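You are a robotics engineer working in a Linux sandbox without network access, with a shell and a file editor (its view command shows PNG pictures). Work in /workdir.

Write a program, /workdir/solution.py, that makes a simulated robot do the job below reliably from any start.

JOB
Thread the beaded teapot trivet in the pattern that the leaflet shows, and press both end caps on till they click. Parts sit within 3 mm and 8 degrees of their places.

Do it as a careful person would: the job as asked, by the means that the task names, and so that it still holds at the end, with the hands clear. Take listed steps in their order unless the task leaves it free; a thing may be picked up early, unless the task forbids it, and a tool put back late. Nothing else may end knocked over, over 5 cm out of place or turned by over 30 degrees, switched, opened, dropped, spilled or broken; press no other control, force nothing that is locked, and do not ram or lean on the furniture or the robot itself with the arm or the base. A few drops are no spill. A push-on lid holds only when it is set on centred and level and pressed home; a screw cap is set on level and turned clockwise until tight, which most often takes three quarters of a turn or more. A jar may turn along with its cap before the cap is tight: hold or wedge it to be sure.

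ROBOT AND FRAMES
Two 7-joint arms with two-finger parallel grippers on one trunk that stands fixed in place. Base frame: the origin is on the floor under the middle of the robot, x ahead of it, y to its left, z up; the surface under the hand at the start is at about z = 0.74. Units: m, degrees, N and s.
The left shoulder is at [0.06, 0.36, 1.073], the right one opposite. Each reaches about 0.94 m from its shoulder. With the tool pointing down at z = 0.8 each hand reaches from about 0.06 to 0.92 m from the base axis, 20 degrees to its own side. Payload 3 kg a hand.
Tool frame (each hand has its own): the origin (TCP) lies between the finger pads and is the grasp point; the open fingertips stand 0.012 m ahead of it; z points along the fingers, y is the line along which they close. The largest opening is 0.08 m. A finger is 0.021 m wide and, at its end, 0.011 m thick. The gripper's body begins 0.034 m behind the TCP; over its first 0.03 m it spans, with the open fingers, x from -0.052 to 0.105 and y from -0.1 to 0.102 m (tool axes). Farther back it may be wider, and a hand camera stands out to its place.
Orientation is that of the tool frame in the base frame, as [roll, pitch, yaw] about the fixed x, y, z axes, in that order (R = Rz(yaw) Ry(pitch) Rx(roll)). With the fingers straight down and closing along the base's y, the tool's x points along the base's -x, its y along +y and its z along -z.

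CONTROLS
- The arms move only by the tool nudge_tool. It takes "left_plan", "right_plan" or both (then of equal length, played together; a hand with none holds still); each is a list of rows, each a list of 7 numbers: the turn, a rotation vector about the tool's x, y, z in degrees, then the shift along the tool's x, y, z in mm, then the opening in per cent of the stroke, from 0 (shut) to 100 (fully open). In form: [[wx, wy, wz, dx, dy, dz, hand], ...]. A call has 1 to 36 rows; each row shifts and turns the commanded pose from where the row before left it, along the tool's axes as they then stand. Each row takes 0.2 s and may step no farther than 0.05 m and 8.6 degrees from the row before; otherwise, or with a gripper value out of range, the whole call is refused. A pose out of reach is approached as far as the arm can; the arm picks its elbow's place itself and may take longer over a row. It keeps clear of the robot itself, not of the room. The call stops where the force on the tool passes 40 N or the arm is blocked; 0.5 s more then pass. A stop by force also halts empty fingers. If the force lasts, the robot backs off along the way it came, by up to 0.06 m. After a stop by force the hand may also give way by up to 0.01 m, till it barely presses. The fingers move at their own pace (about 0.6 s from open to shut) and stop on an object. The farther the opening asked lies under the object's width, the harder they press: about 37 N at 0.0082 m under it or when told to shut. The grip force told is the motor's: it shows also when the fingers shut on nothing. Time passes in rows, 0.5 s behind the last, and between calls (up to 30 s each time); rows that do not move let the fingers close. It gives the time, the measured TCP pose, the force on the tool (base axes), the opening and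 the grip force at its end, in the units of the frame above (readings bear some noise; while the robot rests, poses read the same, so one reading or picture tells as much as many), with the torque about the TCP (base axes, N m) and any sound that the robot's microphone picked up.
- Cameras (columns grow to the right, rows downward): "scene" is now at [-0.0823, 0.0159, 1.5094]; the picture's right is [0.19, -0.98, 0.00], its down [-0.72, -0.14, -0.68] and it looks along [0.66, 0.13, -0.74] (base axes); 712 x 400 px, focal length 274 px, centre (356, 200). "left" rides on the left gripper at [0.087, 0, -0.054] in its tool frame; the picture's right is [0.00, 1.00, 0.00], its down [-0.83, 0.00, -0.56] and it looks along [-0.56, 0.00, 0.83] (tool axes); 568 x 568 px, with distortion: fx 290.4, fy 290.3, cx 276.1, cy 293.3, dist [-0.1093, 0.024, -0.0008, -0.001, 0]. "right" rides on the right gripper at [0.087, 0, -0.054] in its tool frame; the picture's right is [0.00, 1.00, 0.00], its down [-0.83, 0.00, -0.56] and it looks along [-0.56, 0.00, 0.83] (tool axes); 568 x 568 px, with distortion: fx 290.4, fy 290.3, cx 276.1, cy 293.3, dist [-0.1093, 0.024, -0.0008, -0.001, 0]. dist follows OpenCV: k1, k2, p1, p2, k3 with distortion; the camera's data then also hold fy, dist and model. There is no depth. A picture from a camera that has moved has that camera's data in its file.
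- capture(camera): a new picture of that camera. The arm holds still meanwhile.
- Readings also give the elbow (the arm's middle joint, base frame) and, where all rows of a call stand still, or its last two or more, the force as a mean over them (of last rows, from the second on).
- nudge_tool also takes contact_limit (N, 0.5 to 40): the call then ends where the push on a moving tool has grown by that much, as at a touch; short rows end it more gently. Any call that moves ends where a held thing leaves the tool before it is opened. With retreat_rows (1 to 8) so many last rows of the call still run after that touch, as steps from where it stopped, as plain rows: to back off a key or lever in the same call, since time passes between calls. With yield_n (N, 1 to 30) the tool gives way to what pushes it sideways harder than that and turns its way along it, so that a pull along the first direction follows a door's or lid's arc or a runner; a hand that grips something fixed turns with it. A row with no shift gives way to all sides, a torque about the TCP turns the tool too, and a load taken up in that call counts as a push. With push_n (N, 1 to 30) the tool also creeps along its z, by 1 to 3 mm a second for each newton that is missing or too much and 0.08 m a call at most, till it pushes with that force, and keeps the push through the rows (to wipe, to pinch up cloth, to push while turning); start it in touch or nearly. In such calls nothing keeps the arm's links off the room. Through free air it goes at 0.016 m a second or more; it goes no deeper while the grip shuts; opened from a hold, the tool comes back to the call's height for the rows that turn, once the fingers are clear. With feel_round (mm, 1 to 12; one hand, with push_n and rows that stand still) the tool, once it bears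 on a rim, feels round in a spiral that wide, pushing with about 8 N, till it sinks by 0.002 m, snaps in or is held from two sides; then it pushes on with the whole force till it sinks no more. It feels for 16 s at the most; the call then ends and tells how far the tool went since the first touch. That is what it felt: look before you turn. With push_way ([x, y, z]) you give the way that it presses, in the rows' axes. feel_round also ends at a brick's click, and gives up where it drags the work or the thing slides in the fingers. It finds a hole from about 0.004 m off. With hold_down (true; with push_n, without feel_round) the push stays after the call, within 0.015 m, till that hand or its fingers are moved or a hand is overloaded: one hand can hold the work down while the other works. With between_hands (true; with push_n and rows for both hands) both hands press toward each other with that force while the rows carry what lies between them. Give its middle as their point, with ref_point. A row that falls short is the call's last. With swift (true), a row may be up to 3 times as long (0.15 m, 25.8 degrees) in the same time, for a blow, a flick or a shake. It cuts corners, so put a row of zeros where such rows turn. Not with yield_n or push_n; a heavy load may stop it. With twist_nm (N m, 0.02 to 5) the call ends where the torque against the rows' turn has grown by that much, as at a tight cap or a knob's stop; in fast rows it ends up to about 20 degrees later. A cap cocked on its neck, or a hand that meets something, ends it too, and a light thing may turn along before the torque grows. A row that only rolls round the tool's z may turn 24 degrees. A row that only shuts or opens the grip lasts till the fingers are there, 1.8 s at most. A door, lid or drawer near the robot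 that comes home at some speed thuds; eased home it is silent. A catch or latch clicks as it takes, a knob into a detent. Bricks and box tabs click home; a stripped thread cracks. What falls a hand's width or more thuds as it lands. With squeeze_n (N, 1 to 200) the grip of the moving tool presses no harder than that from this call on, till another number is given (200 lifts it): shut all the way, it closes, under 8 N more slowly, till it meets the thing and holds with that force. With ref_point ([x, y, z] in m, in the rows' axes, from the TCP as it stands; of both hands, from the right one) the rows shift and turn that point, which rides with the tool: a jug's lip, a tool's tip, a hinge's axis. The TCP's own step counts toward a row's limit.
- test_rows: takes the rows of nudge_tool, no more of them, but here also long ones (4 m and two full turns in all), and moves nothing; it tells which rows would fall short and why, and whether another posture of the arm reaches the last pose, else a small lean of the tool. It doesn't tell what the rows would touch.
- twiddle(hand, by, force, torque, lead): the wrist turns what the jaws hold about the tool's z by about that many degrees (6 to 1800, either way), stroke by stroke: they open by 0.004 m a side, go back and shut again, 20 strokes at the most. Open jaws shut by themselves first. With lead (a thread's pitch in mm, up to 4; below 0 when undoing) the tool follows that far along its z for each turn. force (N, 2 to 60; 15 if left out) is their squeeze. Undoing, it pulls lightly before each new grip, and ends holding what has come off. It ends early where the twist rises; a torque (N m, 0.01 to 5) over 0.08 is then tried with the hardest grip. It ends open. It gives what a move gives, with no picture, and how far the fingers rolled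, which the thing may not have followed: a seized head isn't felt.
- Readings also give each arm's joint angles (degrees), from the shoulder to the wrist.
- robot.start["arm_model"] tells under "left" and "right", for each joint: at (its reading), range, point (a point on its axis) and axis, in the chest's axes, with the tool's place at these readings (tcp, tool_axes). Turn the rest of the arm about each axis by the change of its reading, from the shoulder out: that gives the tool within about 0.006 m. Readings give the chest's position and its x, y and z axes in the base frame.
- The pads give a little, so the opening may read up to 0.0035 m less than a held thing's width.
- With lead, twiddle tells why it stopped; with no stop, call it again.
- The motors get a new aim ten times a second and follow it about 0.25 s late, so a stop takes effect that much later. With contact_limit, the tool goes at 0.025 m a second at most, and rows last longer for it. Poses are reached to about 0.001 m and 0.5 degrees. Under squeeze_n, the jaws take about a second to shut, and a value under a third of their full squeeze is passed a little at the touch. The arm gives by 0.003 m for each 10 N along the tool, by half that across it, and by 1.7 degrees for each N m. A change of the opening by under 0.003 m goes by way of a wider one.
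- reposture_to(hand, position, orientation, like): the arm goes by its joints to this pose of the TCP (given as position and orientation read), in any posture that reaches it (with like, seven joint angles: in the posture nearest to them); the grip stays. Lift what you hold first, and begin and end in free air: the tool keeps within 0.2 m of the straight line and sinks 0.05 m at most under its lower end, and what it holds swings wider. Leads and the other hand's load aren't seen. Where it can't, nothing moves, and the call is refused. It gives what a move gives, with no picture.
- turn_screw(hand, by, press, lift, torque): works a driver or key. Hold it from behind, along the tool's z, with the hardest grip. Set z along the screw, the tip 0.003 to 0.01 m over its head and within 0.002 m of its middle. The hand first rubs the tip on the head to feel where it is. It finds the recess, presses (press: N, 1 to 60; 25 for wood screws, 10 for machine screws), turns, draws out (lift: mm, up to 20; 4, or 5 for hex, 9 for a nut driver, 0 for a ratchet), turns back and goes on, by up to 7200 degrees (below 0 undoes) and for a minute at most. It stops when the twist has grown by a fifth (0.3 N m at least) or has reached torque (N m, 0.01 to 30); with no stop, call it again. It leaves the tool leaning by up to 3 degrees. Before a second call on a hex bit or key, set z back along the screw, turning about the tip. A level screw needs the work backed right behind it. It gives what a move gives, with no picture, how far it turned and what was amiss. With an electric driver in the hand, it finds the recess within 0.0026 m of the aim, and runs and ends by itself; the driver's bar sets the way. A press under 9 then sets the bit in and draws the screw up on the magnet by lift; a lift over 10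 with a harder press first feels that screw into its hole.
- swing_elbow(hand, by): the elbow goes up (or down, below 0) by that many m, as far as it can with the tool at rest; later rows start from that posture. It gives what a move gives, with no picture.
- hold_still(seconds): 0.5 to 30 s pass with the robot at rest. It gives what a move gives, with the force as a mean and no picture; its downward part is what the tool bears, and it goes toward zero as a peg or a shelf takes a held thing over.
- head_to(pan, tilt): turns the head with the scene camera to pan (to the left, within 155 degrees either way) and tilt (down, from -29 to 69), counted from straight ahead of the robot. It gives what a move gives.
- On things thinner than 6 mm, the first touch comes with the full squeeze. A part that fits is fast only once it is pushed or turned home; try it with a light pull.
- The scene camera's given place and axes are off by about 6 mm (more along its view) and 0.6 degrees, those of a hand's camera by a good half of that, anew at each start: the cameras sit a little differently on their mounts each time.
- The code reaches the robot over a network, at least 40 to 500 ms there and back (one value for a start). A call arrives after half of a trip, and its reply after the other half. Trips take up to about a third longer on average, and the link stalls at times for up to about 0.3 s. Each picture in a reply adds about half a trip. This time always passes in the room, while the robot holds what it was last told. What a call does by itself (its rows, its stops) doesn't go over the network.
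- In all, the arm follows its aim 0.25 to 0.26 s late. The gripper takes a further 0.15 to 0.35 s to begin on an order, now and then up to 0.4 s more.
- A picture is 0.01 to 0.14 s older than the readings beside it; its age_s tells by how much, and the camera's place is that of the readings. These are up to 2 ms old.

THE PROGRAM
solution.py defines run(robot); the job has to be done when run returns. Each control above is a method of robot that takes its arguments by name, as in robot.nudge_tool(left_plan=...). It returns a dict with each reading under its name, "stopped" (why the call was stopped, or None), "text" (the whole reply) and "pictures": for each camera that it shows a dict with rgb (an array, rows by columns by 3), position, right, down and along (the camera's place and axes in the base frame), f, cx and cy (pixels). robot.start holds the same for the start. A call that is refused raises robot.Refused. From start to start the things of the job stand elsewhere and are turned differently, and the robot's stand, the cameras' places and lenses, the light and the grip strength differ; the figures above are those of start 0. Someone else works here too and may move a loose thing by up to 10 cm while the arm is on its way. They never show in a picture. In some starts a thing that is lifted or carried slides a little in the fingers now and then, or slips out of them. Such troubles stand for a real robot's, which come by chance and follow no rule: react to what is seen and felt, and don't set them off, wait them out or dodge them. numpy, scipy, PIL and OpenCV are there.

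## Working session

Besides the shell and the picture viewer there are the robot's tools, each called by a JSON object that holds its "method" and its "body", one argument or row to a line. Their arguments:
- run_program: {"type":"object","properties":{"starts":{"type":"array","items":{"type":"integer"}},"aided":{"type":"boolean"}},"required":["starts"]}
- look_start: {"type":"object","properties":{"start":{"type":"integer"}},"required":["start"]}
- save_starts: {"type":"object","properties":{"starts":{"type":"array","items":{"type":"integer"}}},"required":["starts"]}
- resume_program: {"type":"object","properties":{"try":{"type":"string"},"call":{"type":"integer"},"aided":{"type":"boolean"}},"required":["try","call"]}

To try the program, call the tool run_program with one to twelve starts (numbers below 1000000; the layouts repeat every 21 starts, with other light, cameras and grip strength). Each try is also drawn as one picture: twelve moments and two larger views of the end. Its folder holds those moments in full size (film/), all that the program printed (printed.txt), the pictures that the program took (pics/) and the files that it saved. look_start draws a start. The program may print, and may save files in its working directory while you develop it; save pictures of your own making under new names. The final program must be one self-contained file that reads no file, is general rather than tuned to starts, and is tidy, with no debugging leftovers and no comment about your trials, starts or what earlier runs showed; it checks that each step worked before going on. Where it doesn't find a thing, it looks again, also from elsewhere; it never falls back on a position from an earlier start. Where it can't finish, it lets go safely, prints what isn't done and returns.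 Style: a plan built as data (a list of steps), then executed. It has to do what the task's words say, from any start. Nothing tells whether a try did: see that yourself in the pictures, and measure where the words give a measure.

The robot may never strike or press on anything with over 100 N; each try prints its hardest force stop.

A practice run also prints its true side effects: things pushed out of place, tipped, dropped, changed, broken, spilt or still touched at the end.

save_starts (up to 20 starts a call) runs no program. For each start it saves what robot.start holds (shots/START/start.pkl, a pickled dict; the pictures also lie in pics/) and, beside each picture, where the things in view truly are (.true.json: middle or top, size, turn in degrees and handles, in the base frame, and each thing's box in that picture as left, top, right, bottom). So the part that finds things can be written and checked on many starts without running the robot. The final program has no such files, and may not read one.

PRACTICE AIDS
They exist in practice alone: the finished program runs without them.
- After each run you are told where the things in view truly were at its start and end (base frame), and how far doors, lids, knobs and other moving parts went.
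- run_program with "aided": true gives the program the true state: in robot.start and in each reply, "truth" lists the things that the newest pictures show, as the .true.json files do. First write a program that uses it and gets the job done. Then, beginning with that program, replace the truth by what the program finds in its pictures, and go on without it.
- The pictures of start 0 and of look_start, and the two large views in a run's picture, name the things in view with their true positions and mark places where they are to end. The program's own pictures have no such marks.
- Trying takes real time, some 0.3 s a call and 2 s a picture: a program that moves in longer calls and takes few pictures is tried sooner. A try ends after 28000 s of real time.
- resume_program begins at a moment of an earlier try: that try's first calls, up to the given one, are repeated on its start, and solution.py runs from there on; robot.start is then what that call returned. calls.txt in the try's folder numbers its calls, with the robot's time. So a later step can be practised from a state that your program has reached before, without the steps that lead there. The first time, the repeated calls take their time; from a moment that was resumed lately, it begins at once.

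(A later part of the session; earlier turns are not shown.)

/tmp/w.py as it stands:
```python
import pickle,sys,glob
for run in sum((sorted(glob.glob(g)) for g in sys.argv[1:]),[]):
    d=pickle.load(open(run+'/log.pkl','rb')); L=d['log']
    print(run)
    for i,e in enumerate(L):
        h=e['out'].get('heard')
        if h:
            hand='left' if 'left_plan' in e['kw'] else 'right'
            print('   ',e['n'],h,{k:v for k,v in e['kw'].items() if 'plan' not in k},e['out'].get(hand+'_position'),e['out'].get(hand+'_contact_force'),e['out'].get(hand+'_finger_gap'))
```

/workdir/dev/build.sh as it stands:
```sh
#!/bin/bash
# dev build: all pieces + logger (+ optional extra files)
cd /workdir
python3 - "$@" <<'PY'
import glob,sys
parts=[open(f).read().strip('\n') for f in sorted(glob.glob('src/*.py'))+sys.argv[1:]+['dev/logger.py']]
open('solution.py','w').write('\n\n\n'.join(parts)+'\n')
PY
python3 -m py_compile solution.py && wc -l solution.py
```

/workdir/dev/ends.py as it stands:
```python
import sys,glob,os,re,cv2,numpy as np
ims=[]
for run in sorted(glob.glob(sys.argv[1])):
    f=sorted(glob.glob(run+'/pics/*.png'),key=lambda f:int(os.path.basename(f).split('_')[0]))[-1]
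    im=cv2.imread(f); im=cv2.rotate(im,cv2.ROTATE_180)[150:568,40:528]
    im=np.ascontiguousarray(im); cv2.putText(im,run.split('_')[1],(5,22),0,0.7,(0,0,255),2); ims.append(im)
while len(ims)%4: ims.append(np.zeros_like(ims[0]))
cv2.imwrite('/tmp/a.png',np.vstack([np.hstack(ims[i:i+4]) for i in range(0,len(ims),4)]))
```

View /tmp/a.png

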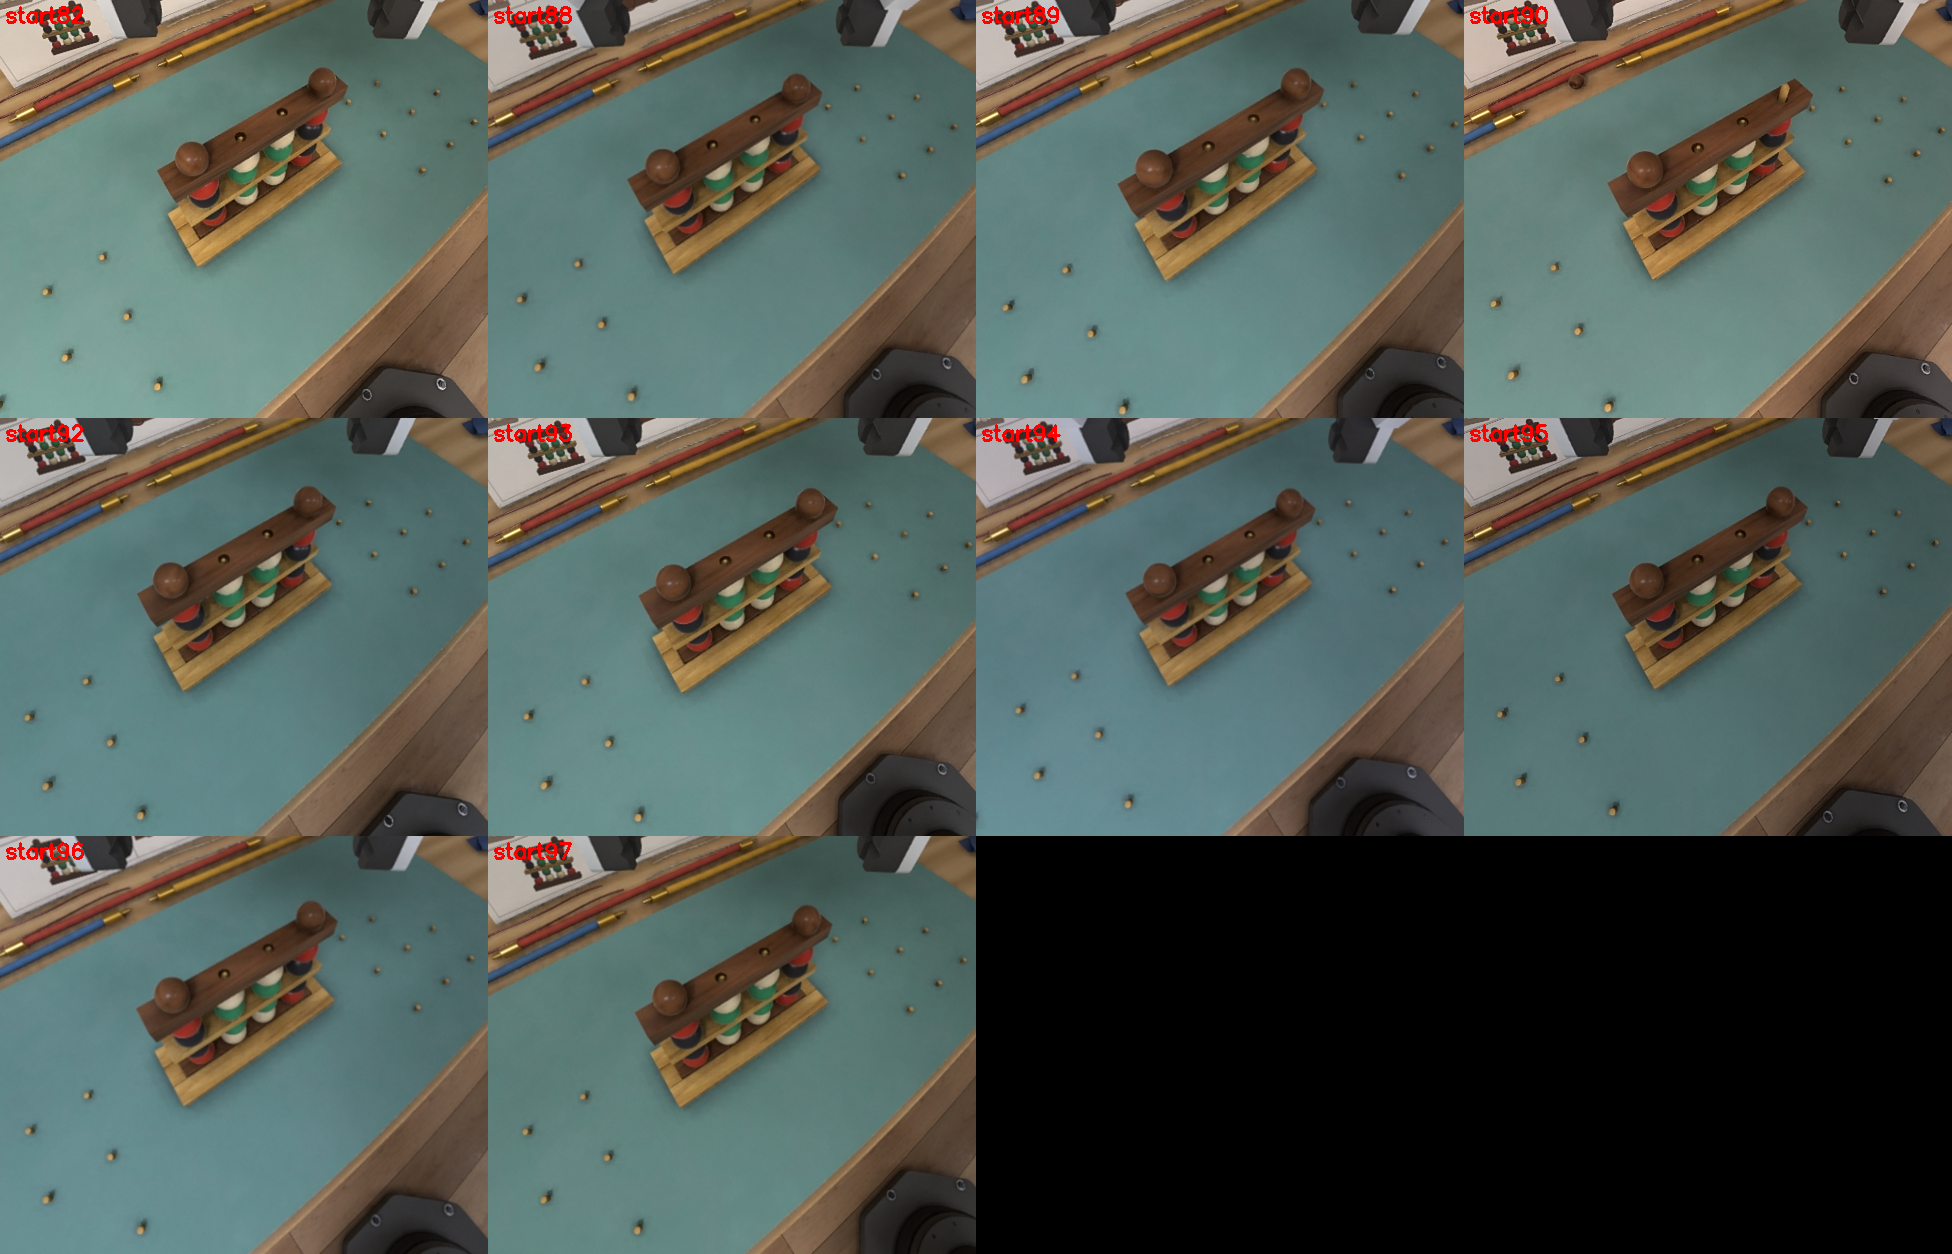

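```bash
cd /workdir && python3 dev/final.py | grep -v shadows; bash dev/build.sh
```

```text
unused globals []
attributes never read set()
2349 lines; longest 120
2418 solution.py
```

{"method": "run_program", "body": {
  "starts": [111,153,174,195,108,115,98,102,100,116]
}}

```text
start 111: the program ran to its end; ended at 1815 s after 683 calls; force stops 0; side effects: none; picture: runs/041_start111/film.png
truly, at the start (base frame, m): large red bead middle [0.909, 0.18, 0.752], turned 41.0 degrees; large cream bead middle [0.588, -0.219, 0.763], turned 115.0 degrees; large cream bead middle [0.742, -0.13, 0.763], turned -2.0 degrees; large red bead middle [0.612, 0.443, 0.763], turned 20.0 degrees; large black bead middle [0.731, 0.179, 0.763], turned -7.0 degrees; large green bead middle [0.669, 0.482, 0.763], turned -38.0 degrees; large green bead middle [0.827, 0.004, 0.763], turned 160.0 degrees; large black bead middle [0.514, 0.1, 0.763], turned -52.0 degrees; large black bead middle [0.726, 0.432, 0.763], turned -3.0 degrees; large green bead middle [0.519, 0.324, 0.763], turned 86.0 degrees; large green bead middle [0.748, 0.283, 0.763], turned -39.0 degrees; large black bead middle [0.574, 0.347, 0.763], turned 47.0 degrees; large red bead middle [0.521, -0.024, 0.763], turned -27.0 degrees; large cream bead middle [0.523, 0.396, 0.763], turned -27.0 degrees; large cream bead middle [0.747, 0.353, 0.763], turned -52.0 degrees; large red bead middle [0.747, 0.029, 0.763], turned -91.0 degrees
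truly, at the end (base frame, m): large red bead middle [0.655, 0.209, 0.854], turned 145.0 degrees; large cream bead middle [0.656, 0.173, 0.854], turned 111.0 degrees; large cream bead middle [0.655, 0.138, 0.854], turned -2.0 degrees; large red bead middle [0.656, 0.101, 0.854], turned -32.0 degrees; large black bead middle [0.654, 0.101, 0.833], turned 104.0 degrees; large green bead middle [0.656, 0.137, 0.833], turned -38.0 degrees; large green bead middle [0.656, 0.137, 0.801], turned -170.0 degrees; large black bead middle [0.655, 0.102, 0.801], turned -44.0 degrees; large black bead middle [0.655, 0.209, 0.833], turned -3.0 degrees; large green bead middle [0.655, 0.173, 0.833], turned 81.0 degrees; large green bead middle [0.655, 0.174, 0.801], turned -39.0 degrees; large black bead middle [0.654, 0.209, 0.801], turned 48.0 degrees; large red bead middle [0.654, 0.101, 0.779], turned -29.0 degrees; large cream bead middle [0.654, 0.137, 0.779], turned -26.0 degrees; large cream bead middle [0.656, 0.173, 0.779], turned -43.0 degrees; large red bead middle [0.656, 0.209, 0.779], turned -15.0 degrees
T 0 the end cap slipped out
T 0 the red bead slipped out
The trivet is threaded and both end caps are on.
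calls 683 pics 143 real s 2624 cpu 355

start 153: the program ran to its end; ended at 1996 s after 755 calls; force stops 0; side effects: none; picture: runs/041_start153/film.png
truly, at the start (base frame, m): large red bead middle [0.909, 0.18, 0.752], turned 41.0 degrees; large cream bead middle [0.588, -0.219, 0.763], turned 115.0 degrees; large cream bead middle [0.742, -0.13, 0.763], turned -2.0 degrees; large red bead middle [0.612, 0.443, 0.763], turned 20.0 degrees; large black bead middle [0.731, 0.179, 0.763], turned -7.0 degrees; large green bead middle [0.669, 0.482, 0.763], turned -38.0 degrees; large green bead middle [0.827, 0.004, 0.763], turned 160.0 degrees; large black bead middle [0.514, 0.1, 0.763], turned -52.0 degrees; large black bead middle [0.726, 0.432, 0.763], turned -3.0 degrees; large green bead middle [0.519, 0.324, 0.763], turned 86.0 degrees; large green bead middle [0.748, 0.283, 0.763], turned -39.0 degrees; large black bead middle [0.574, 0.347, 0.763], turned 47.0 degrees; large red bead middle [0.521, -0.024, 0.763], turned -27.0 degrees; large cream bead middle [0.523, 0.396, 0.763], turned -27.0 degrees; large cream bead middle [0.747, 0.353, 0.763], turned -52.0 degrees; large red bead middle [0.747, 0.029, 0.763], turned -91.0 degrees
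truly, at the end (base frame, m): large red bead middle [0.655, 0.102, 0.779], turned 75.0 degrees; large cream bead middle [0.655, 0.174, 0.854], turned 114.0 degrees; large cream bead middle [0.655, 0.137, 0.854], turned -1.0 degrees; large red bead middle [0.655, 0.209, 0.854], turned -20.0 degrees; large black bead middle [0.655, 0.101, 0.801], turned 72.0 degrees; large green bead middle [0.655, 0.136, 0.833], turned -38.0 degrees; large green bead middle [0.655, 0.173, 0.801], turned -172.0 degrees; large black bead middle [0.656, 0.209, 0.801], turned -46.0 degrees; large black bead middle [0.654, 0.101, 0.833], turned -30.0 degrees; large green bead middle [0.654, 0.138, 0.801], turned 92.0 degrees; large green bead middle [0.654, 0.173, 0.833], turned -109.0 degrees; large black bead middle [0.655, 0.209, 0.833], turned 48.0 degrees; large red bead middle [0.655, 0.102, 0.854], turned 92.0 degrees; large cream bead middle [0.655, 0.172, 0.779], turned -26.0 degrees; large cream bead middle [0.655, 0.138, 0.779], turned 15.0 degrees; large red bead middle [0.654, 0.209, 0.779], turned -91.0 degrees
T 0 the fingers did not close on the thin pale bar
T 8 the thin pale bar slipped out
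T 8 the left hand was stopped: stopped in row 2 (left hand): the held thin
T 13 the red bead slipped out
The trivet is threaded and both end caps are on.
calls 755 pics 159 real s 3092 cpu 398

start 174: the program ran to its end; ended at 1579 s after 623 calls; force stops 0; side effects: none; picture: runs/041_start174/film.png
truly, at the start (base frame, m): large red bead middle [0.909, 0.18, 0.752], turned 41.0 degrees; large cream bead middle [0.588, -0.219, 0.763], turned 115.0 degrees; large cream bead middle [0.742, -0.13, 0.763], turned -2.0 degrees; large red bead middle [0.612, 0.443, 0.763], turned 20.0 degrees; large black bead middle [0.731, 0.179, 0.763], turned -7.0 degrees; large green bead middle [0.669, 0.482, 0.763], turned -38.0 degrees; large green bead middle [0.827, 0.004, 0.763], turned 160.0 degrees; large black bead middle [0.514, 0.1, 0.763], turned -52.0 degrees; large black bead middle [0.726, 0.432, 0.763], turned -3.0 degrees; large green bead middle [0.519, 0.324, 0.763], turned 86.0 degrees; large green bead middle [0.748, 0.283, 0.763], turned -39.0 degrees; large black bead middle [0.574, 0.347, 0.763], turned 47.0 degrees; large red bead middle [0.521, -0.024, 0.763], turned -27.0 degrees; large cream bead middle [0.523, 0.396, 0.763], turned -27.0 degrees; large cream bead middle [0.747, 0.353, 0.763], turned -52.0 degrees; large red bead middle [0.747, 0.029, 0.763], turned -91.0 degrees
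truly, at the end (base frame, m): large red bead middle [0.655, 0.102, 0.779], turned 75.0 degrees; large cream bead middle [0.655, 0.172, 0.854], turned 110.0 degrees; large cream bead middle [0.655, 0.137, 0.854], turned -1.0 degrees; large red bead middle [0.655, 0.101, 0.854], turned -20.0 degrees; large black bead middle [0.655, 0.101, 0.801], turned 73.0 degrees; large green bead middle [0.655, 0.137, 0.833], turned -37.0 degrees; large green bead middle [0.655, 0.173, 0.801], turned -165.0 degrees; large black bead middle [0.656, 0.209, 0.801], turned -42.0 degrees; large black bead middle [0.654, 0.101, 0.833], turned -9.0 degrees; large green bead middle [0.656, 0.137, 0.801], turned 87.0 degrees; large green bead middle [0.655, 0.173, 0.833], turned -89.0 degrees; large black bead middle [0.656, 0.208, 0.833], turned 47.0 degrees; large red bead middle [0.655, 0.208, 0.854], turned -28.0 degrees; large cream bead middle [0.655, 0.173, 0.779], turned -27.0 degrees; large cream bead middle [0.655, 0.137, 0.779], turned 20.0 degrees; large red bead middle [0.654, 0.209, 0.779], turned -91.0 degrees
The trivet is threaded and both end caps are on.
calls 623 pics 129 real s 2342 cpu 300

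start 195: the program ran to its end; ended at 1467 s after 574 calls; force stops 0; side effects: none; picture: runs/041_start195/film.png
truly, at the start (base frame, m): large red bead middle [0.909, 0.18, 0.752], turned 41.0 degrees; large cream bead middle [0.588, -0.219, 0.763], turned 115.0 degrees; large cream bead middle [0.742, -0.13, 0.763], turned -2.0 degrees; large red bead middle [0.612, 0.443, 0.763], turned 20.0 degrees; large black bead middle [0.731, 0.179, 0.763], turned -7.0 degrees; large green bead middle [0.669, 0.482, 0.763], turned -38.0 degrees; large green bead middle [0.827, 0.004, 0.763], turned 160.0 degrees; large black bead middle [0.514, 0.1, 0.763], turned -52.0 degrees; large black bead middle [0.726, 0.432, 0.763], turned -3.0 degrees; large green bead middle [0.519, 0.324, 0.763], turned 86.0 degrees; large green bead middle [0.748, 0.283, 0.763], turned -39.0 degrees; large black bead middle [0.574, 0.347, 0.763], turned 47.0 degrees; large red bead middle [0.521, -0.024, 0.763], turned -27.0 degrees; large cream bead middle [0.523, 0.396, 0.763], turned -27.0 degrees; large cream bead middle [0.747, 0.353, 0.763], turned -52.0 degrees; large red bead middle [0.747, 0.029, 0.763], turned -91.0 degrees
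truly, at the end (base frame, m): large red bead middle [0.655, 0.102, 0.779], turned 75.0 degrees; large cream bead middle [0.655, 0.172, 0.854], turned 106.0 degrees; large cream bead middle [0.655, 0.137, 0.854], turned -2.0 degrees; large red bead middle [0.655, 0.101, 0.854], turned -30.0 degrees; large black bead middle [0.655, 0.102, 0.801], turned 66.0 degrees; large green bead middle [0.656, 0.137, 0.833], turned -37.0 degrees; large green bead middle [0.655, 0.138, 0.801], turned -162.0 degrees; large black bead middle [0.656, 0.209, 0.801], turned -43.0 degrees; large black bead middle [0.655, 0.102, 0.833], turned -3.0 degrees; large green bead middle [0.655, 0.174, 0.833], turned 86.0 degrees; large green bead middle [0.654, 0.174, 0.801], turned -44.0 degrees; large black bead middle [0.655, 0.209, 0.833], turned 48.0 degrees; large red bead middle [0.655, 0.209, 0.854], turned -29.0 degrees; large cream bead middle [0.656, 0.173, 0.779], turned -27.0 degrees; large cream bead middle [0.655, 0.138, 0.779], turned 7.0 degrees; large red bead middle [0.655, 0.21, 0.779], turned -91.0 degrees
The trivet is threaded and both end caps are on.
calls 574 pics 119 real s 2356 cpu 287

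start 108: the program ran to its end; ended at 1183 s after 479 calls; force stops 0; side effects: none; picture: runs/041_start108/film.png
truly, at the start (base frame, m): large red bead middle [0.656, -0.187, 0.763], turned 65.0 degrees; large cream bead middle [0.679, -0.323, 0.763], turned 42.0 degrees; large cream bead middle [0.749, -0.234, 0.763], turned 28.0 degrees; large red bead middle [0.787, 0.206, 0.763], turned -103.0 degrees; large black bead middle [0.839, -0.214, 0.763], turned 75.0 degrees; large green bead middle [0.665, 0.329, 0.763], turned 107.0 degrees; large green bead middle [0.65, -0.27, 0.763], turned 21.0 degrees; large black bead middle [0.531, -0.27, 0.763], turned -180.0 degrees; large black bead middle [0.562, 0.315, 0.763], turned -16.0 degrees; large green bead middle [0.715, 0.301, 0.763], turned -52.0 degrees; large green bead middle [0.659, 0.38, 0.763], turned -89.0 degrees; large black bead middle [0.786, 0.11, 0.763], turned 12.0 degrees; large red bead middle [0.764, -0.28, 0.763], turned -106.0 degrees; large cream bead middle [0.512, 0.278, 0.763], turned -116.0 degrees; large cream bead middle [0.698, 0.094, 0.763], turned -30.0 degrees; large red bead middle [0.536, -0.196, 0.763], turned 150.0 degrees
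truly, at the end (base frame, m): large red bead middle [0.655, 0.058, 0.779], turned 75.0 degrees; large cream bead middle [0.655, -0.014, 0.854], turned 46.0 degrees; large cream bead middle [0.656, 0.023, 0.779], turned 24.0 degrees; large red bead middle [0.655, 0.059, 0.854], turned -104.0 degrees; large black bead middle [0.655, 0.06, 0.833], turned 67.0 degrees; large green bead middle [0.655, -0.012, 0.801], turned 104.0 degrees; large green bead middle [0.655, 0.024, 0.833], turned 62.0 degrees; large black bead middle [0.655, -0.048, 0.833], turned 150.0 degrees; large black bead middle [0.655, -0.048, 0.801], turned -15.0 degrees; large green bead middle [0.656, 0.023, 0.801], turned -48.0 degrees; large green bead middle [0.654, -0.012, 0.833], turned -89.0 degrees; large black bead middle [0.655, 0.059, 0.801], turned 12.0 degrees; large red bead middle [0.655, -0.048, 0.854], turned -105.0 degrees; large cream bead middle [0.655, 0.023, 0.854], turned -115.0 degrees; large cream bead middle [0.655, -0.012, 0.779], turned -1.0 degrees; large red bead middle [0.655, -0.048, 0.779], turned 150.0 degrees
The trivet is threaded and both end caps are on.
calls 479 pics 103 real s 1841 cpu 202

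start 115: the program ran to its end; ended at 1764 s after 702 calls; force stops 0; side effects: none; picture: runs/041_start115/film.png
truly, at the start (base frame, m): large red bead middle [0.673, 0.04, 0.763], turned -94.0 degrees; large cream bead middle [0.796, -0.004, 0.763], turned 4.0 degrees; large cream bead middle [0.561, 0.146, 0.763], turned 7.0 degrees; large red bead middle [0.779, 0.221, 0.763], turned -110.0 degrees; large black bead middle [0.483, -0.001, 0.763], turned 31.0 degrees; large green bead middle [0.831, 0.295, 0.752], turned 77.0 degrees; large green bead middle [0.685, -0.02, 0.763], turned 85.0 degrees; large black bead middle [0.57, -0.273, 0.763], turned 160.0 degrees; large black bead middle [0.734, 0.219, 0.763], turned 96.0 degrees; large green bead middle [0.532, 0.481, 0.763], turned 135.0 degrees; large green bead middle [0.465, 0.355, 0.763], turned 113.0 degrees; large black bead middle [0.473, 0.432, 0.763], turned -89.0 degrees; large red bead middle [0.543, -0.219, 0.763], turned 121.0 degrees; large cream bead middle [0.711, 0.284, 0.763], turned -20.0 degrees; large cream bead middle [0.765, 0.179, 0.763], turned -171.0 degrees; large red bead middle [0.461, -0.105, 0.763], turned 148.0 degrees
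truly, at the end (base frame, m): large red bead middle [0.605, 0.158, 0.779], turned -13.0 degrees; large cream bead middle [0.605, 0.123, 0.854], turned 0.0 degrees; large cream bead middle [0.604, 0.122, 0.779], turned 56.0 degrees; large red bead middle [0.605, 0.051, 0.854], turned -71.0 degrees; large black bead middle [0.605, 0.159, 0.801], turned 30.0 degrees; large green bead middle [0.606, 0.087, 0.833], turned 45.0 degrees; large green bead middle [0.604, 0.123, 0.801], turned 66.0 degrees; large black bead middle [0.605, 0.051, 0.833], turned 167.0 degrees; large black bead middle [0.604, 0.051, 0.801], turned 136.0 degrees; large green bead middle [0.605, 0.122, 0.833], turned 134.0 degrees; large green bead middle [0.604, 0.086, 0.801], turned 93.0 degrees; large black bead middle [0.605, 0.159, 0.833], turned -89.0 degrees; large red bead middle [0.605, 0.158, 0.854], turned 121.0 degrees; large cream bead middle [0.605, 0.087, 0.779], turned 140.0 degrees; large cream bead middle [0.605, 0.086, 0.854], turned 71.0 degrees; large red bead middle [0.606, 0.051, 0.779], turned 145.0 degrees
T 2 the cream bead slipped out
T 2 the cream bead slipped out
T 18 the end cap slipped out
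The trivet is threaded and both end caps are on.
calls 702 pics 146 real s 2823 cpu 342

start 98: the program ran to its end; ended at 1527 s after 566 calls; force stops 0; side effects: none; picture: runs/041_start98/film.png
truly, at the start (base frame, m): large red bead middle [0.602, -0.162, 0.763], turned -56.0 degrees; large cream bead middle [0.807, -0.127, 0.763], turned -134.0 degrees; large cream bead middle [0.719, -0.007, 0.763], turned -112.0 degrees; large red bead middle [0.565, 0.401, 0.763], turned 127.0 degrees; large black bead middle [0.578, -0.262, 0.763], turned 29.0 degrees; large green bead middle [0.515, 0.28, 0.763], turned 130.0 degrees; large green bead middle [0.882, -0.109, 0.752], turned 87.0 degrees; large black bead middle [0.801, 0.047, 0.763], turned 170.0 degrees; large black bead middle [0.608, 0.161, 0.763], turned -99.0 degrees; large green bead middle [0.525, 0.2, 0.763], turned 128.0 degrees; large green bead middle [0.654, 0.454, 0.763], turned -12.0 degrees; large black bead middle [0.673, 0.397, 0.763], turned 91.0 degrees; large red bead middle [0.762, -0.179, 0.763], turned -96.0 degrees; large cream bead middle [0.766, 0.314, 0.763], turned 8.0 degrees; large cream bead middle [0.547, 0.152, 0.763], turned -64.0 degrees; large red bead middle [0.602, 0.026, 0.763], turned 156.0 degrees
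truly, at the end (base frame, m): large red bead middle [0.655, 0.16, 0.854], turned -108.0 degrees; large cream bead middle [0.654, 0.087, 0.854], turned -113.0 degrees; large cream bead middle [0.654, 0.123, 0.779], turned -124.0 degrees; large red bead middle [0.655, 0.052, 0.779], turned 128.0 degrees; large black bead middle [0.655, 0.051, 0.833], turned 11.0 degrees; large green bead middle [0.655, 0.124, 0.833], turned 130.0 degrees; large green bead middle [0.656, 0.088, 0.801], turned 52.0 degrees; large black bead middle [0.654, 0.052, 0.801], turned 162.0 degrees; large black bead middle [0.655, 0.159, 0.801], turned -97.0 degrees; large green bead middle [0.655, 0.123, 0.801], turned 129.0 degrees; large green bead middle [0.655, 0.087, 0.833], turned -12.0 degrees; large black bead middle [0.655, 0.159, 0.833], turned 91.0 degrees; large red bead middle [0.656, 0.052, 0.854], turned -75.0 degrees; large cream bead middle [0.655, 0.123, 0.854], turned 11.0 degrees; large cream bead middle [0.655, 0.088, 0.779], turned -105.0 degrees; large red bead middle [0.655, 0.159, 0.779], turned 162.0 degrees
The trivet is threaded and both end caps are on.
calls 566 pics 118 real s 2145 cpu 222

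start 102: the program ran to its end; ended at 1368 s after 514 calls; force stops 0; side effects: none; picture: runs/041_start102/film.png
truly, at the start (base frame, m): large red bead middle [0.881, 0.087, 0.752], turned 93.0 degrees; large cream bead middle [0.682, 0.089, 0.763], turned 63.0 degrees; large cream bead middle [0.585, 0.164, 0.763], turned -74.0 degrees; large red bead middle [0.594, 0.427, 0.763], turned -157.0 degrees; large black bead middle [0.765, 0.117, 0.763], turned -12.0 degrees; large green bead middle [0.594, 0.545, 0.763], turned 128.0 degrees; large green bead middle [0.645, -0.002, 0.763], turned 56.0 degrees; large black bead middle [0.557, 0.002, 0.763], turned -4.0 degrees; large black bead middle [0.712, 0.465, 0.763], turned -15.0 degrees; large green bead middle [0.659, 0.431, 0.763], turned -145.0 degrees; large green bead middle [0.532, 0.279, 0.763], turned 133.0 degrees; large black bead middle [0.854, 0.364, 0.763], turned 172.0 degrees; large red bead middle [0.527, -0.167, 0.763], turned 158.0 degrees; large cream bead middle [0.782, 0.437, 0.763], turned 38.0 degrees; large cream bead middle [0.507, 0.411, 0.763], turned 67.0 degrees; large red bead middle [0.543, 0.118, 0.763], turned 10.0 degrees
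truly, at the end (base frame, m): large red bead middle [0.655, 0.258, 0.854], turned -162.0 degrees; large cream bead middle [0.656, 0.224, 0.779], turned 62.0 degrees; large cream bead middle [0.654, 0.187, 0.779], turned -164.0 degrees; large red bead middle [0.655, 0.151, 0.779], turned 164.0 degrees; large black bead middle [0.655, 0.259, 0.801], turned -4.0 degrees; large green bead middle [0.655, 0.187, 0.833], turned 129.0 degrees; large green bead middle [0.656, 0.187, 0.801], turned 76.0 degrees; large black bead middle [0.656, 0.151, 0.801], turned -4.0 degrees; large black bead middle [0.654, 0.259, 0.833], turned -15.0 degrees; large green bead middle [0.655, 0.223, 0.833], turned 175.0 degrees; large green bead middle [0.655, 0.222, 0.801], turned 109.0 degrees; large black bead middle [0.655, 0.151, 0.833], turned 171.0 degrees; large red bead middle [0.655, 0.15, 0.854], turned 159.0 degrees; large cream bead middle [0.655, 0.188, 0.854], turned 35.0 degrees; large cream bead middle [0.655, 0.223, 0.854], turned 66.0 degrees; large red bead middle [0.655, 0.258, 0.779], turned 13.0 degrees
T 18 the end cap slipped out
The trivet is threaded and both end caps are on.
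calls 514 pics 115 real s 2083 cpu 215

start 100: the program ran to its end; ended at 1225 s after 461 calls; force stops 0; side effects: none; picture: runs/041_start100/film.png
truly, at the start (base frame, m): large red bead middle [0.561, -0.278, 0.763], turned 40.0 degrees; large cream bead middle [0.695, -0.227, 0.763], turned 25.0 degrees; large cream bead middle [0.469, -0.307, 0.763], turned 107.0 degrees; large red bead middle [0.765, 0.181, 0.763], turned 8.0 degrees; large black bead middle [0.573, -0.093, 0.763], turned -124.0 degrees; large green bead middle [0.625, 0.393, 0.763], turned -87.0 degrees; large green bead middle [0.637, -0.218, 0.763], turned -128.0 degrees; large black bead middle [0.629, -0.269, 0.763], turned -107.0 degrees; large black bead middle [0.486, 0.283, 0.763], turned -165.0 degrees; large green bead middle [0.707, 0.165, 0.763], turned -148.0 degrees; large green bead middle [0.828, 0.121, 0.752], turned 90.0 degrees; large black bead middle [0.519, 0.129, 0.763], turned 80.0 degrees; large red bead middle [0.763, -0.061, 0.763], turned 17.0 degrees; large cream bead middle [0.613, 0.344, 0.763], turned -116.0 degrees; large cream bead middle [0.695, 0.293, 0.763], turned -112.0 degrees; large red bead middle [0.701, -0.14, 0.763], turned 40.0 degrees
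truly, at the end (base frame, m): large red bead middle [0.605, 0.001, 0.854], turned 41.0 degrees; large cream bead middle [0.605, 0.074, 0.854], turned 28.0 degrees; large cream bead middle [0.605, 0.037, 0.854], turned 107.0 degrees; large red bead middle [0.605, 0.108, 0.779], turned 9.0 degrees; large black bead middle [0.604, 0.109, 0.833], turned -137.0 degrees; large green bead middle [0.605, 0.037, 0.833], turned -87.0 degrees; large green bead middle [0.604, 0.073, 0.801], turned -128.0 degrees; large black bead middle [0.605, 0.001, 0.833], turned -107.0 degrees; large black bead middle [0.605, 0.001, 0.801], turned 165.0 degrees; large green bead middle [0.606, 0.038, 0.801], turned -138.0 degrees; large green bead middle [0.605, 0.073, 0.833], turned 151.0 degrees; large black bead middle [0.605, 0.109, 0.801], turned 46.0 degrees; large red bead middle [0.606, 0.001, 0.779], turned 17.0 degrees; large cream bead middle [0.605, 0.037, 0.779], turned -96.0 degrees; large cream bead middle [0.605, 0.073, 0.779], turned -111.0 degrees; large red bead middle [0.606, 0.109, 0.854], turned 41.0 degrees
The trivet is threaded and both end caps are on.
calls 461 pics 101 real s 1875 cpu 187

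start 116: the program ran to its end; ended at 1435 s after 585 calls; force stops 0; side effects: none; picture: runs/041_start116/film.png
truly, at the start (base frame, m): large red bead middle [0.721, -0.064, 0.763], turned -151.0 degrees; large cream bead middle [0.521, -0.185, 0.763], turned -155.0 degrees; large cream bead middle [0.794, -0.013, 0.763], turned 119.0 degrees; large red bead middle [0.639, 0.285, 0.763], turned -21.0 degrees; large black bead middle [0.643, -0.068, 0.763], turned -15.0 degrees; large green bead middle [0.721, 0.201, 0.763], turned 114.0 degrees; large green bead middle [0.73, -0.02, 0.763], turned 170.0 degrees; large black bead middle [0.774, -0.169, 0.763], turned 53.0 degrees; large black bead middle [0.818, 0.226, 0.763], turned -92.0 degrees; large green bead middle [0.588, 0.418, 0.763], turned -96.0 degrees; large green bead middle [0.734, 0.287, 0.763], turned 38.0 degrees; large black bead middle [0.796, 0.299, 0.763], turned 22.0 degrees; large red bead middle [0.569, -0.29, 0.763], turned 180.0 degrees; large cream bead middle [0.877, 0.204, 0.752], turned 22.0 degrees; large cream bead middle [0.826, 0.132, 0.763], turned 169.0 degrees; large red bead middle [0.649, -0.276, 0.763], turned 139.0 degrees
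truly, at the end (base frame, m): large red bead middle [0.654, 0.108, 0.779], turned -151.0 degrees; large cream bead middle [0.655, 0.037, 0.779], turned -154.0 degrees; large cream bead middle [0.655, 0.037, 0.854], turned -78.0 degrees; large red bead middle [0.655, 0.002, 0.779], turned 29.0 degrees; large black bead middle [0.655, 0.109, 0.801], turned -38.0 degrees; large green bead middle [0.655, 0.073, 0.801], turned 114.0 degrees; large green bead middle [0.654, 0.036, 0.801], turned -100.0 degrees; large black bead middle [0.655, 0.002, 0.833], turned 49.0 degrees; large black bead middle [0.654, 0.001, 0.801], turned -91.0 degrees; large green bead middle [0.655, 0.036, 0.833], turned -99.0 degrees; large green bead middle [0.655, 0.072, 0.833], turned 41.0 degrees; large black bead middle [0.655, 0.108, 0.833], turned 18.0 degrees; large red bead middle [0.655, 0.0, 0.854], turned 175.0 degrees; large cream bead middle [0.654, 0.073, 0.854], turned 48.0 degrees; large cream bead middle [0.655, 0.072, 0.779], turned 165.0 degrees; large red bead middle [0.656, 0.108, 0.854], turned 138.0 degrees
T 1 the fingers did not close on the cream bead
T 2 the cream bead slipped out
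T 15 the cream bead slipped out
The trivet is threaded and both end caps are on.
calls 585 pics 123 real s 2134 cpu 234
```

```bash
cd /workdir; ls runs/041_start153; for r in 111 153 174 195; do echo == $r; grep -E "^\S+ (rake|raked|inspected end cap|pick end cap|TROUBLE) " runs/041_start$r/notes.txt | cut -c1-170 | head -6; done; grep -B12 -A14 "the left hand was stopped" runs/041_start153/notes.txt | cut -c1-260; for r in runs/041_start*; do echo $r $(python3 /tmp/w.py $r | grep -c snap); done; python3 dev/ends.py 'runs/041*'
```

```text
calls.txt
film
film.png
log.pkl
notes.txt
pics
printed.txt
solution.py
world.pkl
== 111
[87] inspected end cap [0.883  0.0863 0.7503] [ 0.9477 -0.2221 -0.229 ] 103.23820472512602 3.3803504577720918
[105] pick end cap [0.8829 0.0863 0.7503] left [   0.8763    0.0891    0.7614 -179.3577   21.0505   12.6698] 0.0337 3.67 0.06 err [ 1.1943  0.1786 -1.507 ]
[109] TROUBLE the end cap slipped out [   0.8755    0.0891    0.7802 -179.4      21.3      12.7   ]
[140] inspected end cap [0.8835 0.0861 0.7501] [ 0.9809 -0.0638 -0.1837] 100.58340608380826 3.2659158024463237
[147] rake end cap [0.8835 0.0861 0.7501] [0.8875 0.0482 0.749 ] [0.8875 0.1852 0.749 ] [   0.7862    0.0393    0.8388 -175.        2.        0.    ] 0.1 [0.0406 0.     0
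[152] raked [0.0001 0.1371 0.0013] None [-0.4, 0.4, 0.3]
== 153
[71] inspected end cap [0.8833 0.086  0.7494] [ 0.9477 -0.2221 -0.229 ] 103.23820472512602 2.1981040212735965
[140] TROUBLE the fingers did not close on the thin pale bar [   0.5311    0.1767    0.7712 -131.7159   36.        0.    ]
[160] rake end cap [0.8829 0.0864 0.7498] [0.8869 0.0486 0.749 ] [0.8869 0.1856 0.749 ] [   0.7836    0.0395    0.8376 -175.        2.        0.    ] 0.1 [0.0427 0.     0
[165] raked [0.0004 0.1359 0.0019] None [1.1, 0.0, -0.3]
[204] inspected end cap [0.8976 0.2014 0.75  ] [ 0.7517 -0.5638 -0.3423] 110.01909726020205 3.9551701610797476
[211] pick end cap [0.8977 0.2014 0.75  ] left [   0.892     0.2033    0.7567 -200.       21.5693   -0.3715] 0.0337 0.28 0.06 err [-0.7821  0.1042 -2.6274]
== 174
[62] inspected end cap [0.8825 0.0864 0.7502] [ 0.9477 -0.2221 -0.229 ] 103.23820472512602 1.969935617416421
[134] rake end cap [0.8831 0.0865 0.7496] [0.8871 0.0486 0.749 ] [0.8871 0.1856 0.749 ] [   0.7848    0.0397    0.8395 -175.        2.        0.    ] 0.1 [0.0419 0.     0
[139] raked [0.0005 0.1361 0.0019] None [0.9, 0.1, 0.5]
[178] inspected end cap [0.8986 0.2037 0.7512] [ 0.7075 -0.6535 -0.269 ] 105.60476969714345 3.027078650828514
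[185] pick end cap [0.8986 0.2037 0.7512] left [   0.8939    0.2056    0.7581 -195.3514   24.1507    4.0427] 0.0337 0.11 0.06 err [0.2611 0.3493 0.2075]
[208] inspected end cap [0.6709 0.4324 0.7624] [ 0.7661  0.2912 -0.573 ] 124.9596909509557 5.000000000000001
== 195
[90] inspected end cap [0.8828 0.0858 0.7501] [ 0.9477 -0.2221 -0.229 ] 103.23820472512602 3.332722943804137
[111] rake end cap [0.8829 0.0858 0.75  ] [0.8869 0.0479 0.749 ] [0.8869 0.1849 0.749 ] [   0.7858    0.0391    0.8401 -175.        2.        0.    ] 0.1 [0.0406 0.     0
[116] raked [0.0008 0.139  0.0011] None [-0.9, 0.2, -0.5]
[158] inspected end cap [0.902  0.1984 0.7502] [0. 0. 1.] 0.0 3.553654001835323
[165] pick end cap [0.902  0.1984 0.7502] left [   0.8941    0.2008    0.7557 -197.2517   23.1098   -0.3393] 0.0337 0.95 0.06 err [ 0.2344  0.8276 -0.4438]
[475] inspected end cap [0.6728 0.4169 0.7625] [0.778  0.6279 0.0203] 88.83490552352094 5.666666666666668
[342] pick black bead [0.7316 0.1796 0.763 ] left [   0.7316    0.1796    0.766  -160.        0.        0.    ] 0.038400000000000004 0.04 0.09 err [ 1.4261  1.7977 -3.7576]
[345] gap 0.0246
[347] held black bead [-0.0629  0.      4.9001] miss 0.41 [0.9747 0.9333 0.643  8.0369 0.8488]
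[348] line up [-1.337  -1.5444 -0.2732]
[349] line up [0.363  0.4556 0.7268]
[350] thread 7 36.1 None [0.8, -1.1, 0.7]
[354] seat 7 [ 0.6734 -0.8651 -1.0254] 0.24 0.9666666666666667 0.5333327510031112
[357] pick thin pale bar [0.5967 0.0288 0.7567] left [  0.5967   0.0288   0.7657 -89.7918   0.       0.    ] 0.03400000279206484 0.0 0.06 err [ 3.2931  1.109  -2.7988]
[360] gap 0.0188
[361] 
[361] TROUBLE the thin pale bar slipped out [  0.7096   0.1546   0.9178 -89.8773   0.       0.    ]
[362] 
[362] TROUBLE the left hand was stopped: stopped in row 2 (left hand): the held thing left the tool; the commanded pose is now the measured one [  0.7116   0.1558   0.9153 -89.2      0.2      0.4   ]
[363] search thin pale bar
[377] centred left [31.3, 52.3, -0.2, 59.7, -30.1, 88.8, -52.5] [-0.1236 -0.2325  0.    ]
[379] pick thin pale bar [0.718  0.1604 0.7567] left [  0.718    0.0821   0.769  -90.0129  36.       0.    ] 0.02700000016254538 1.18 0.09 err [ 0.3337  0.855  -2.3338]
[382] gap 0.0185
[382] spot [ 0.775   0.2287  0.7735 90.     36.      0.    ] 0.77
[386] down [ 0.3573 -0.1574 -3.5644] None [-0.8, 0.0, 0.8]
[395] pick thin pale bar [0.7761 0.1492 0.7568] left [  0.7761   0.1492   0.7658 -89.7942   0.       0.    ] 0.03400000007516357 0.0 0.06 err [ 0.0331  1.0581 -1.9034]
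[398] gap 0.0189
[400] held bar [0.3246 0.     8.8258] [ 0.0641  0.2006 -0.0267] 4 0.28921019015824734 [-0.0072  1.     -0.005 ]
[401] line up [-0.1882 -0.5211  0.4674]
[402] held bar [0.3887 0.2006 8.7991] [-0.0008  0.0058  0.0046] 4 0.3163019192375069 [-0.0076  1.     -0.0054]
[403] line up [-0.2701 -0.7309 -0.1181]
[404] thread 8 41.8 None [-0.1, -0.2, -0.3]
[408] bar ends [np.float64(-0.0007000144434381687), np.float64(0.0001195312282525054)]
runs/041_start100 2
runs/041_start102 2
runs/041_start108 2
runs/041_start111 2
runs/041_start115 2
runs/041_start116 2
runs/041_start153 2
runs/041_start174 2
runs/041_start195 2
runs/041_start98 2
```

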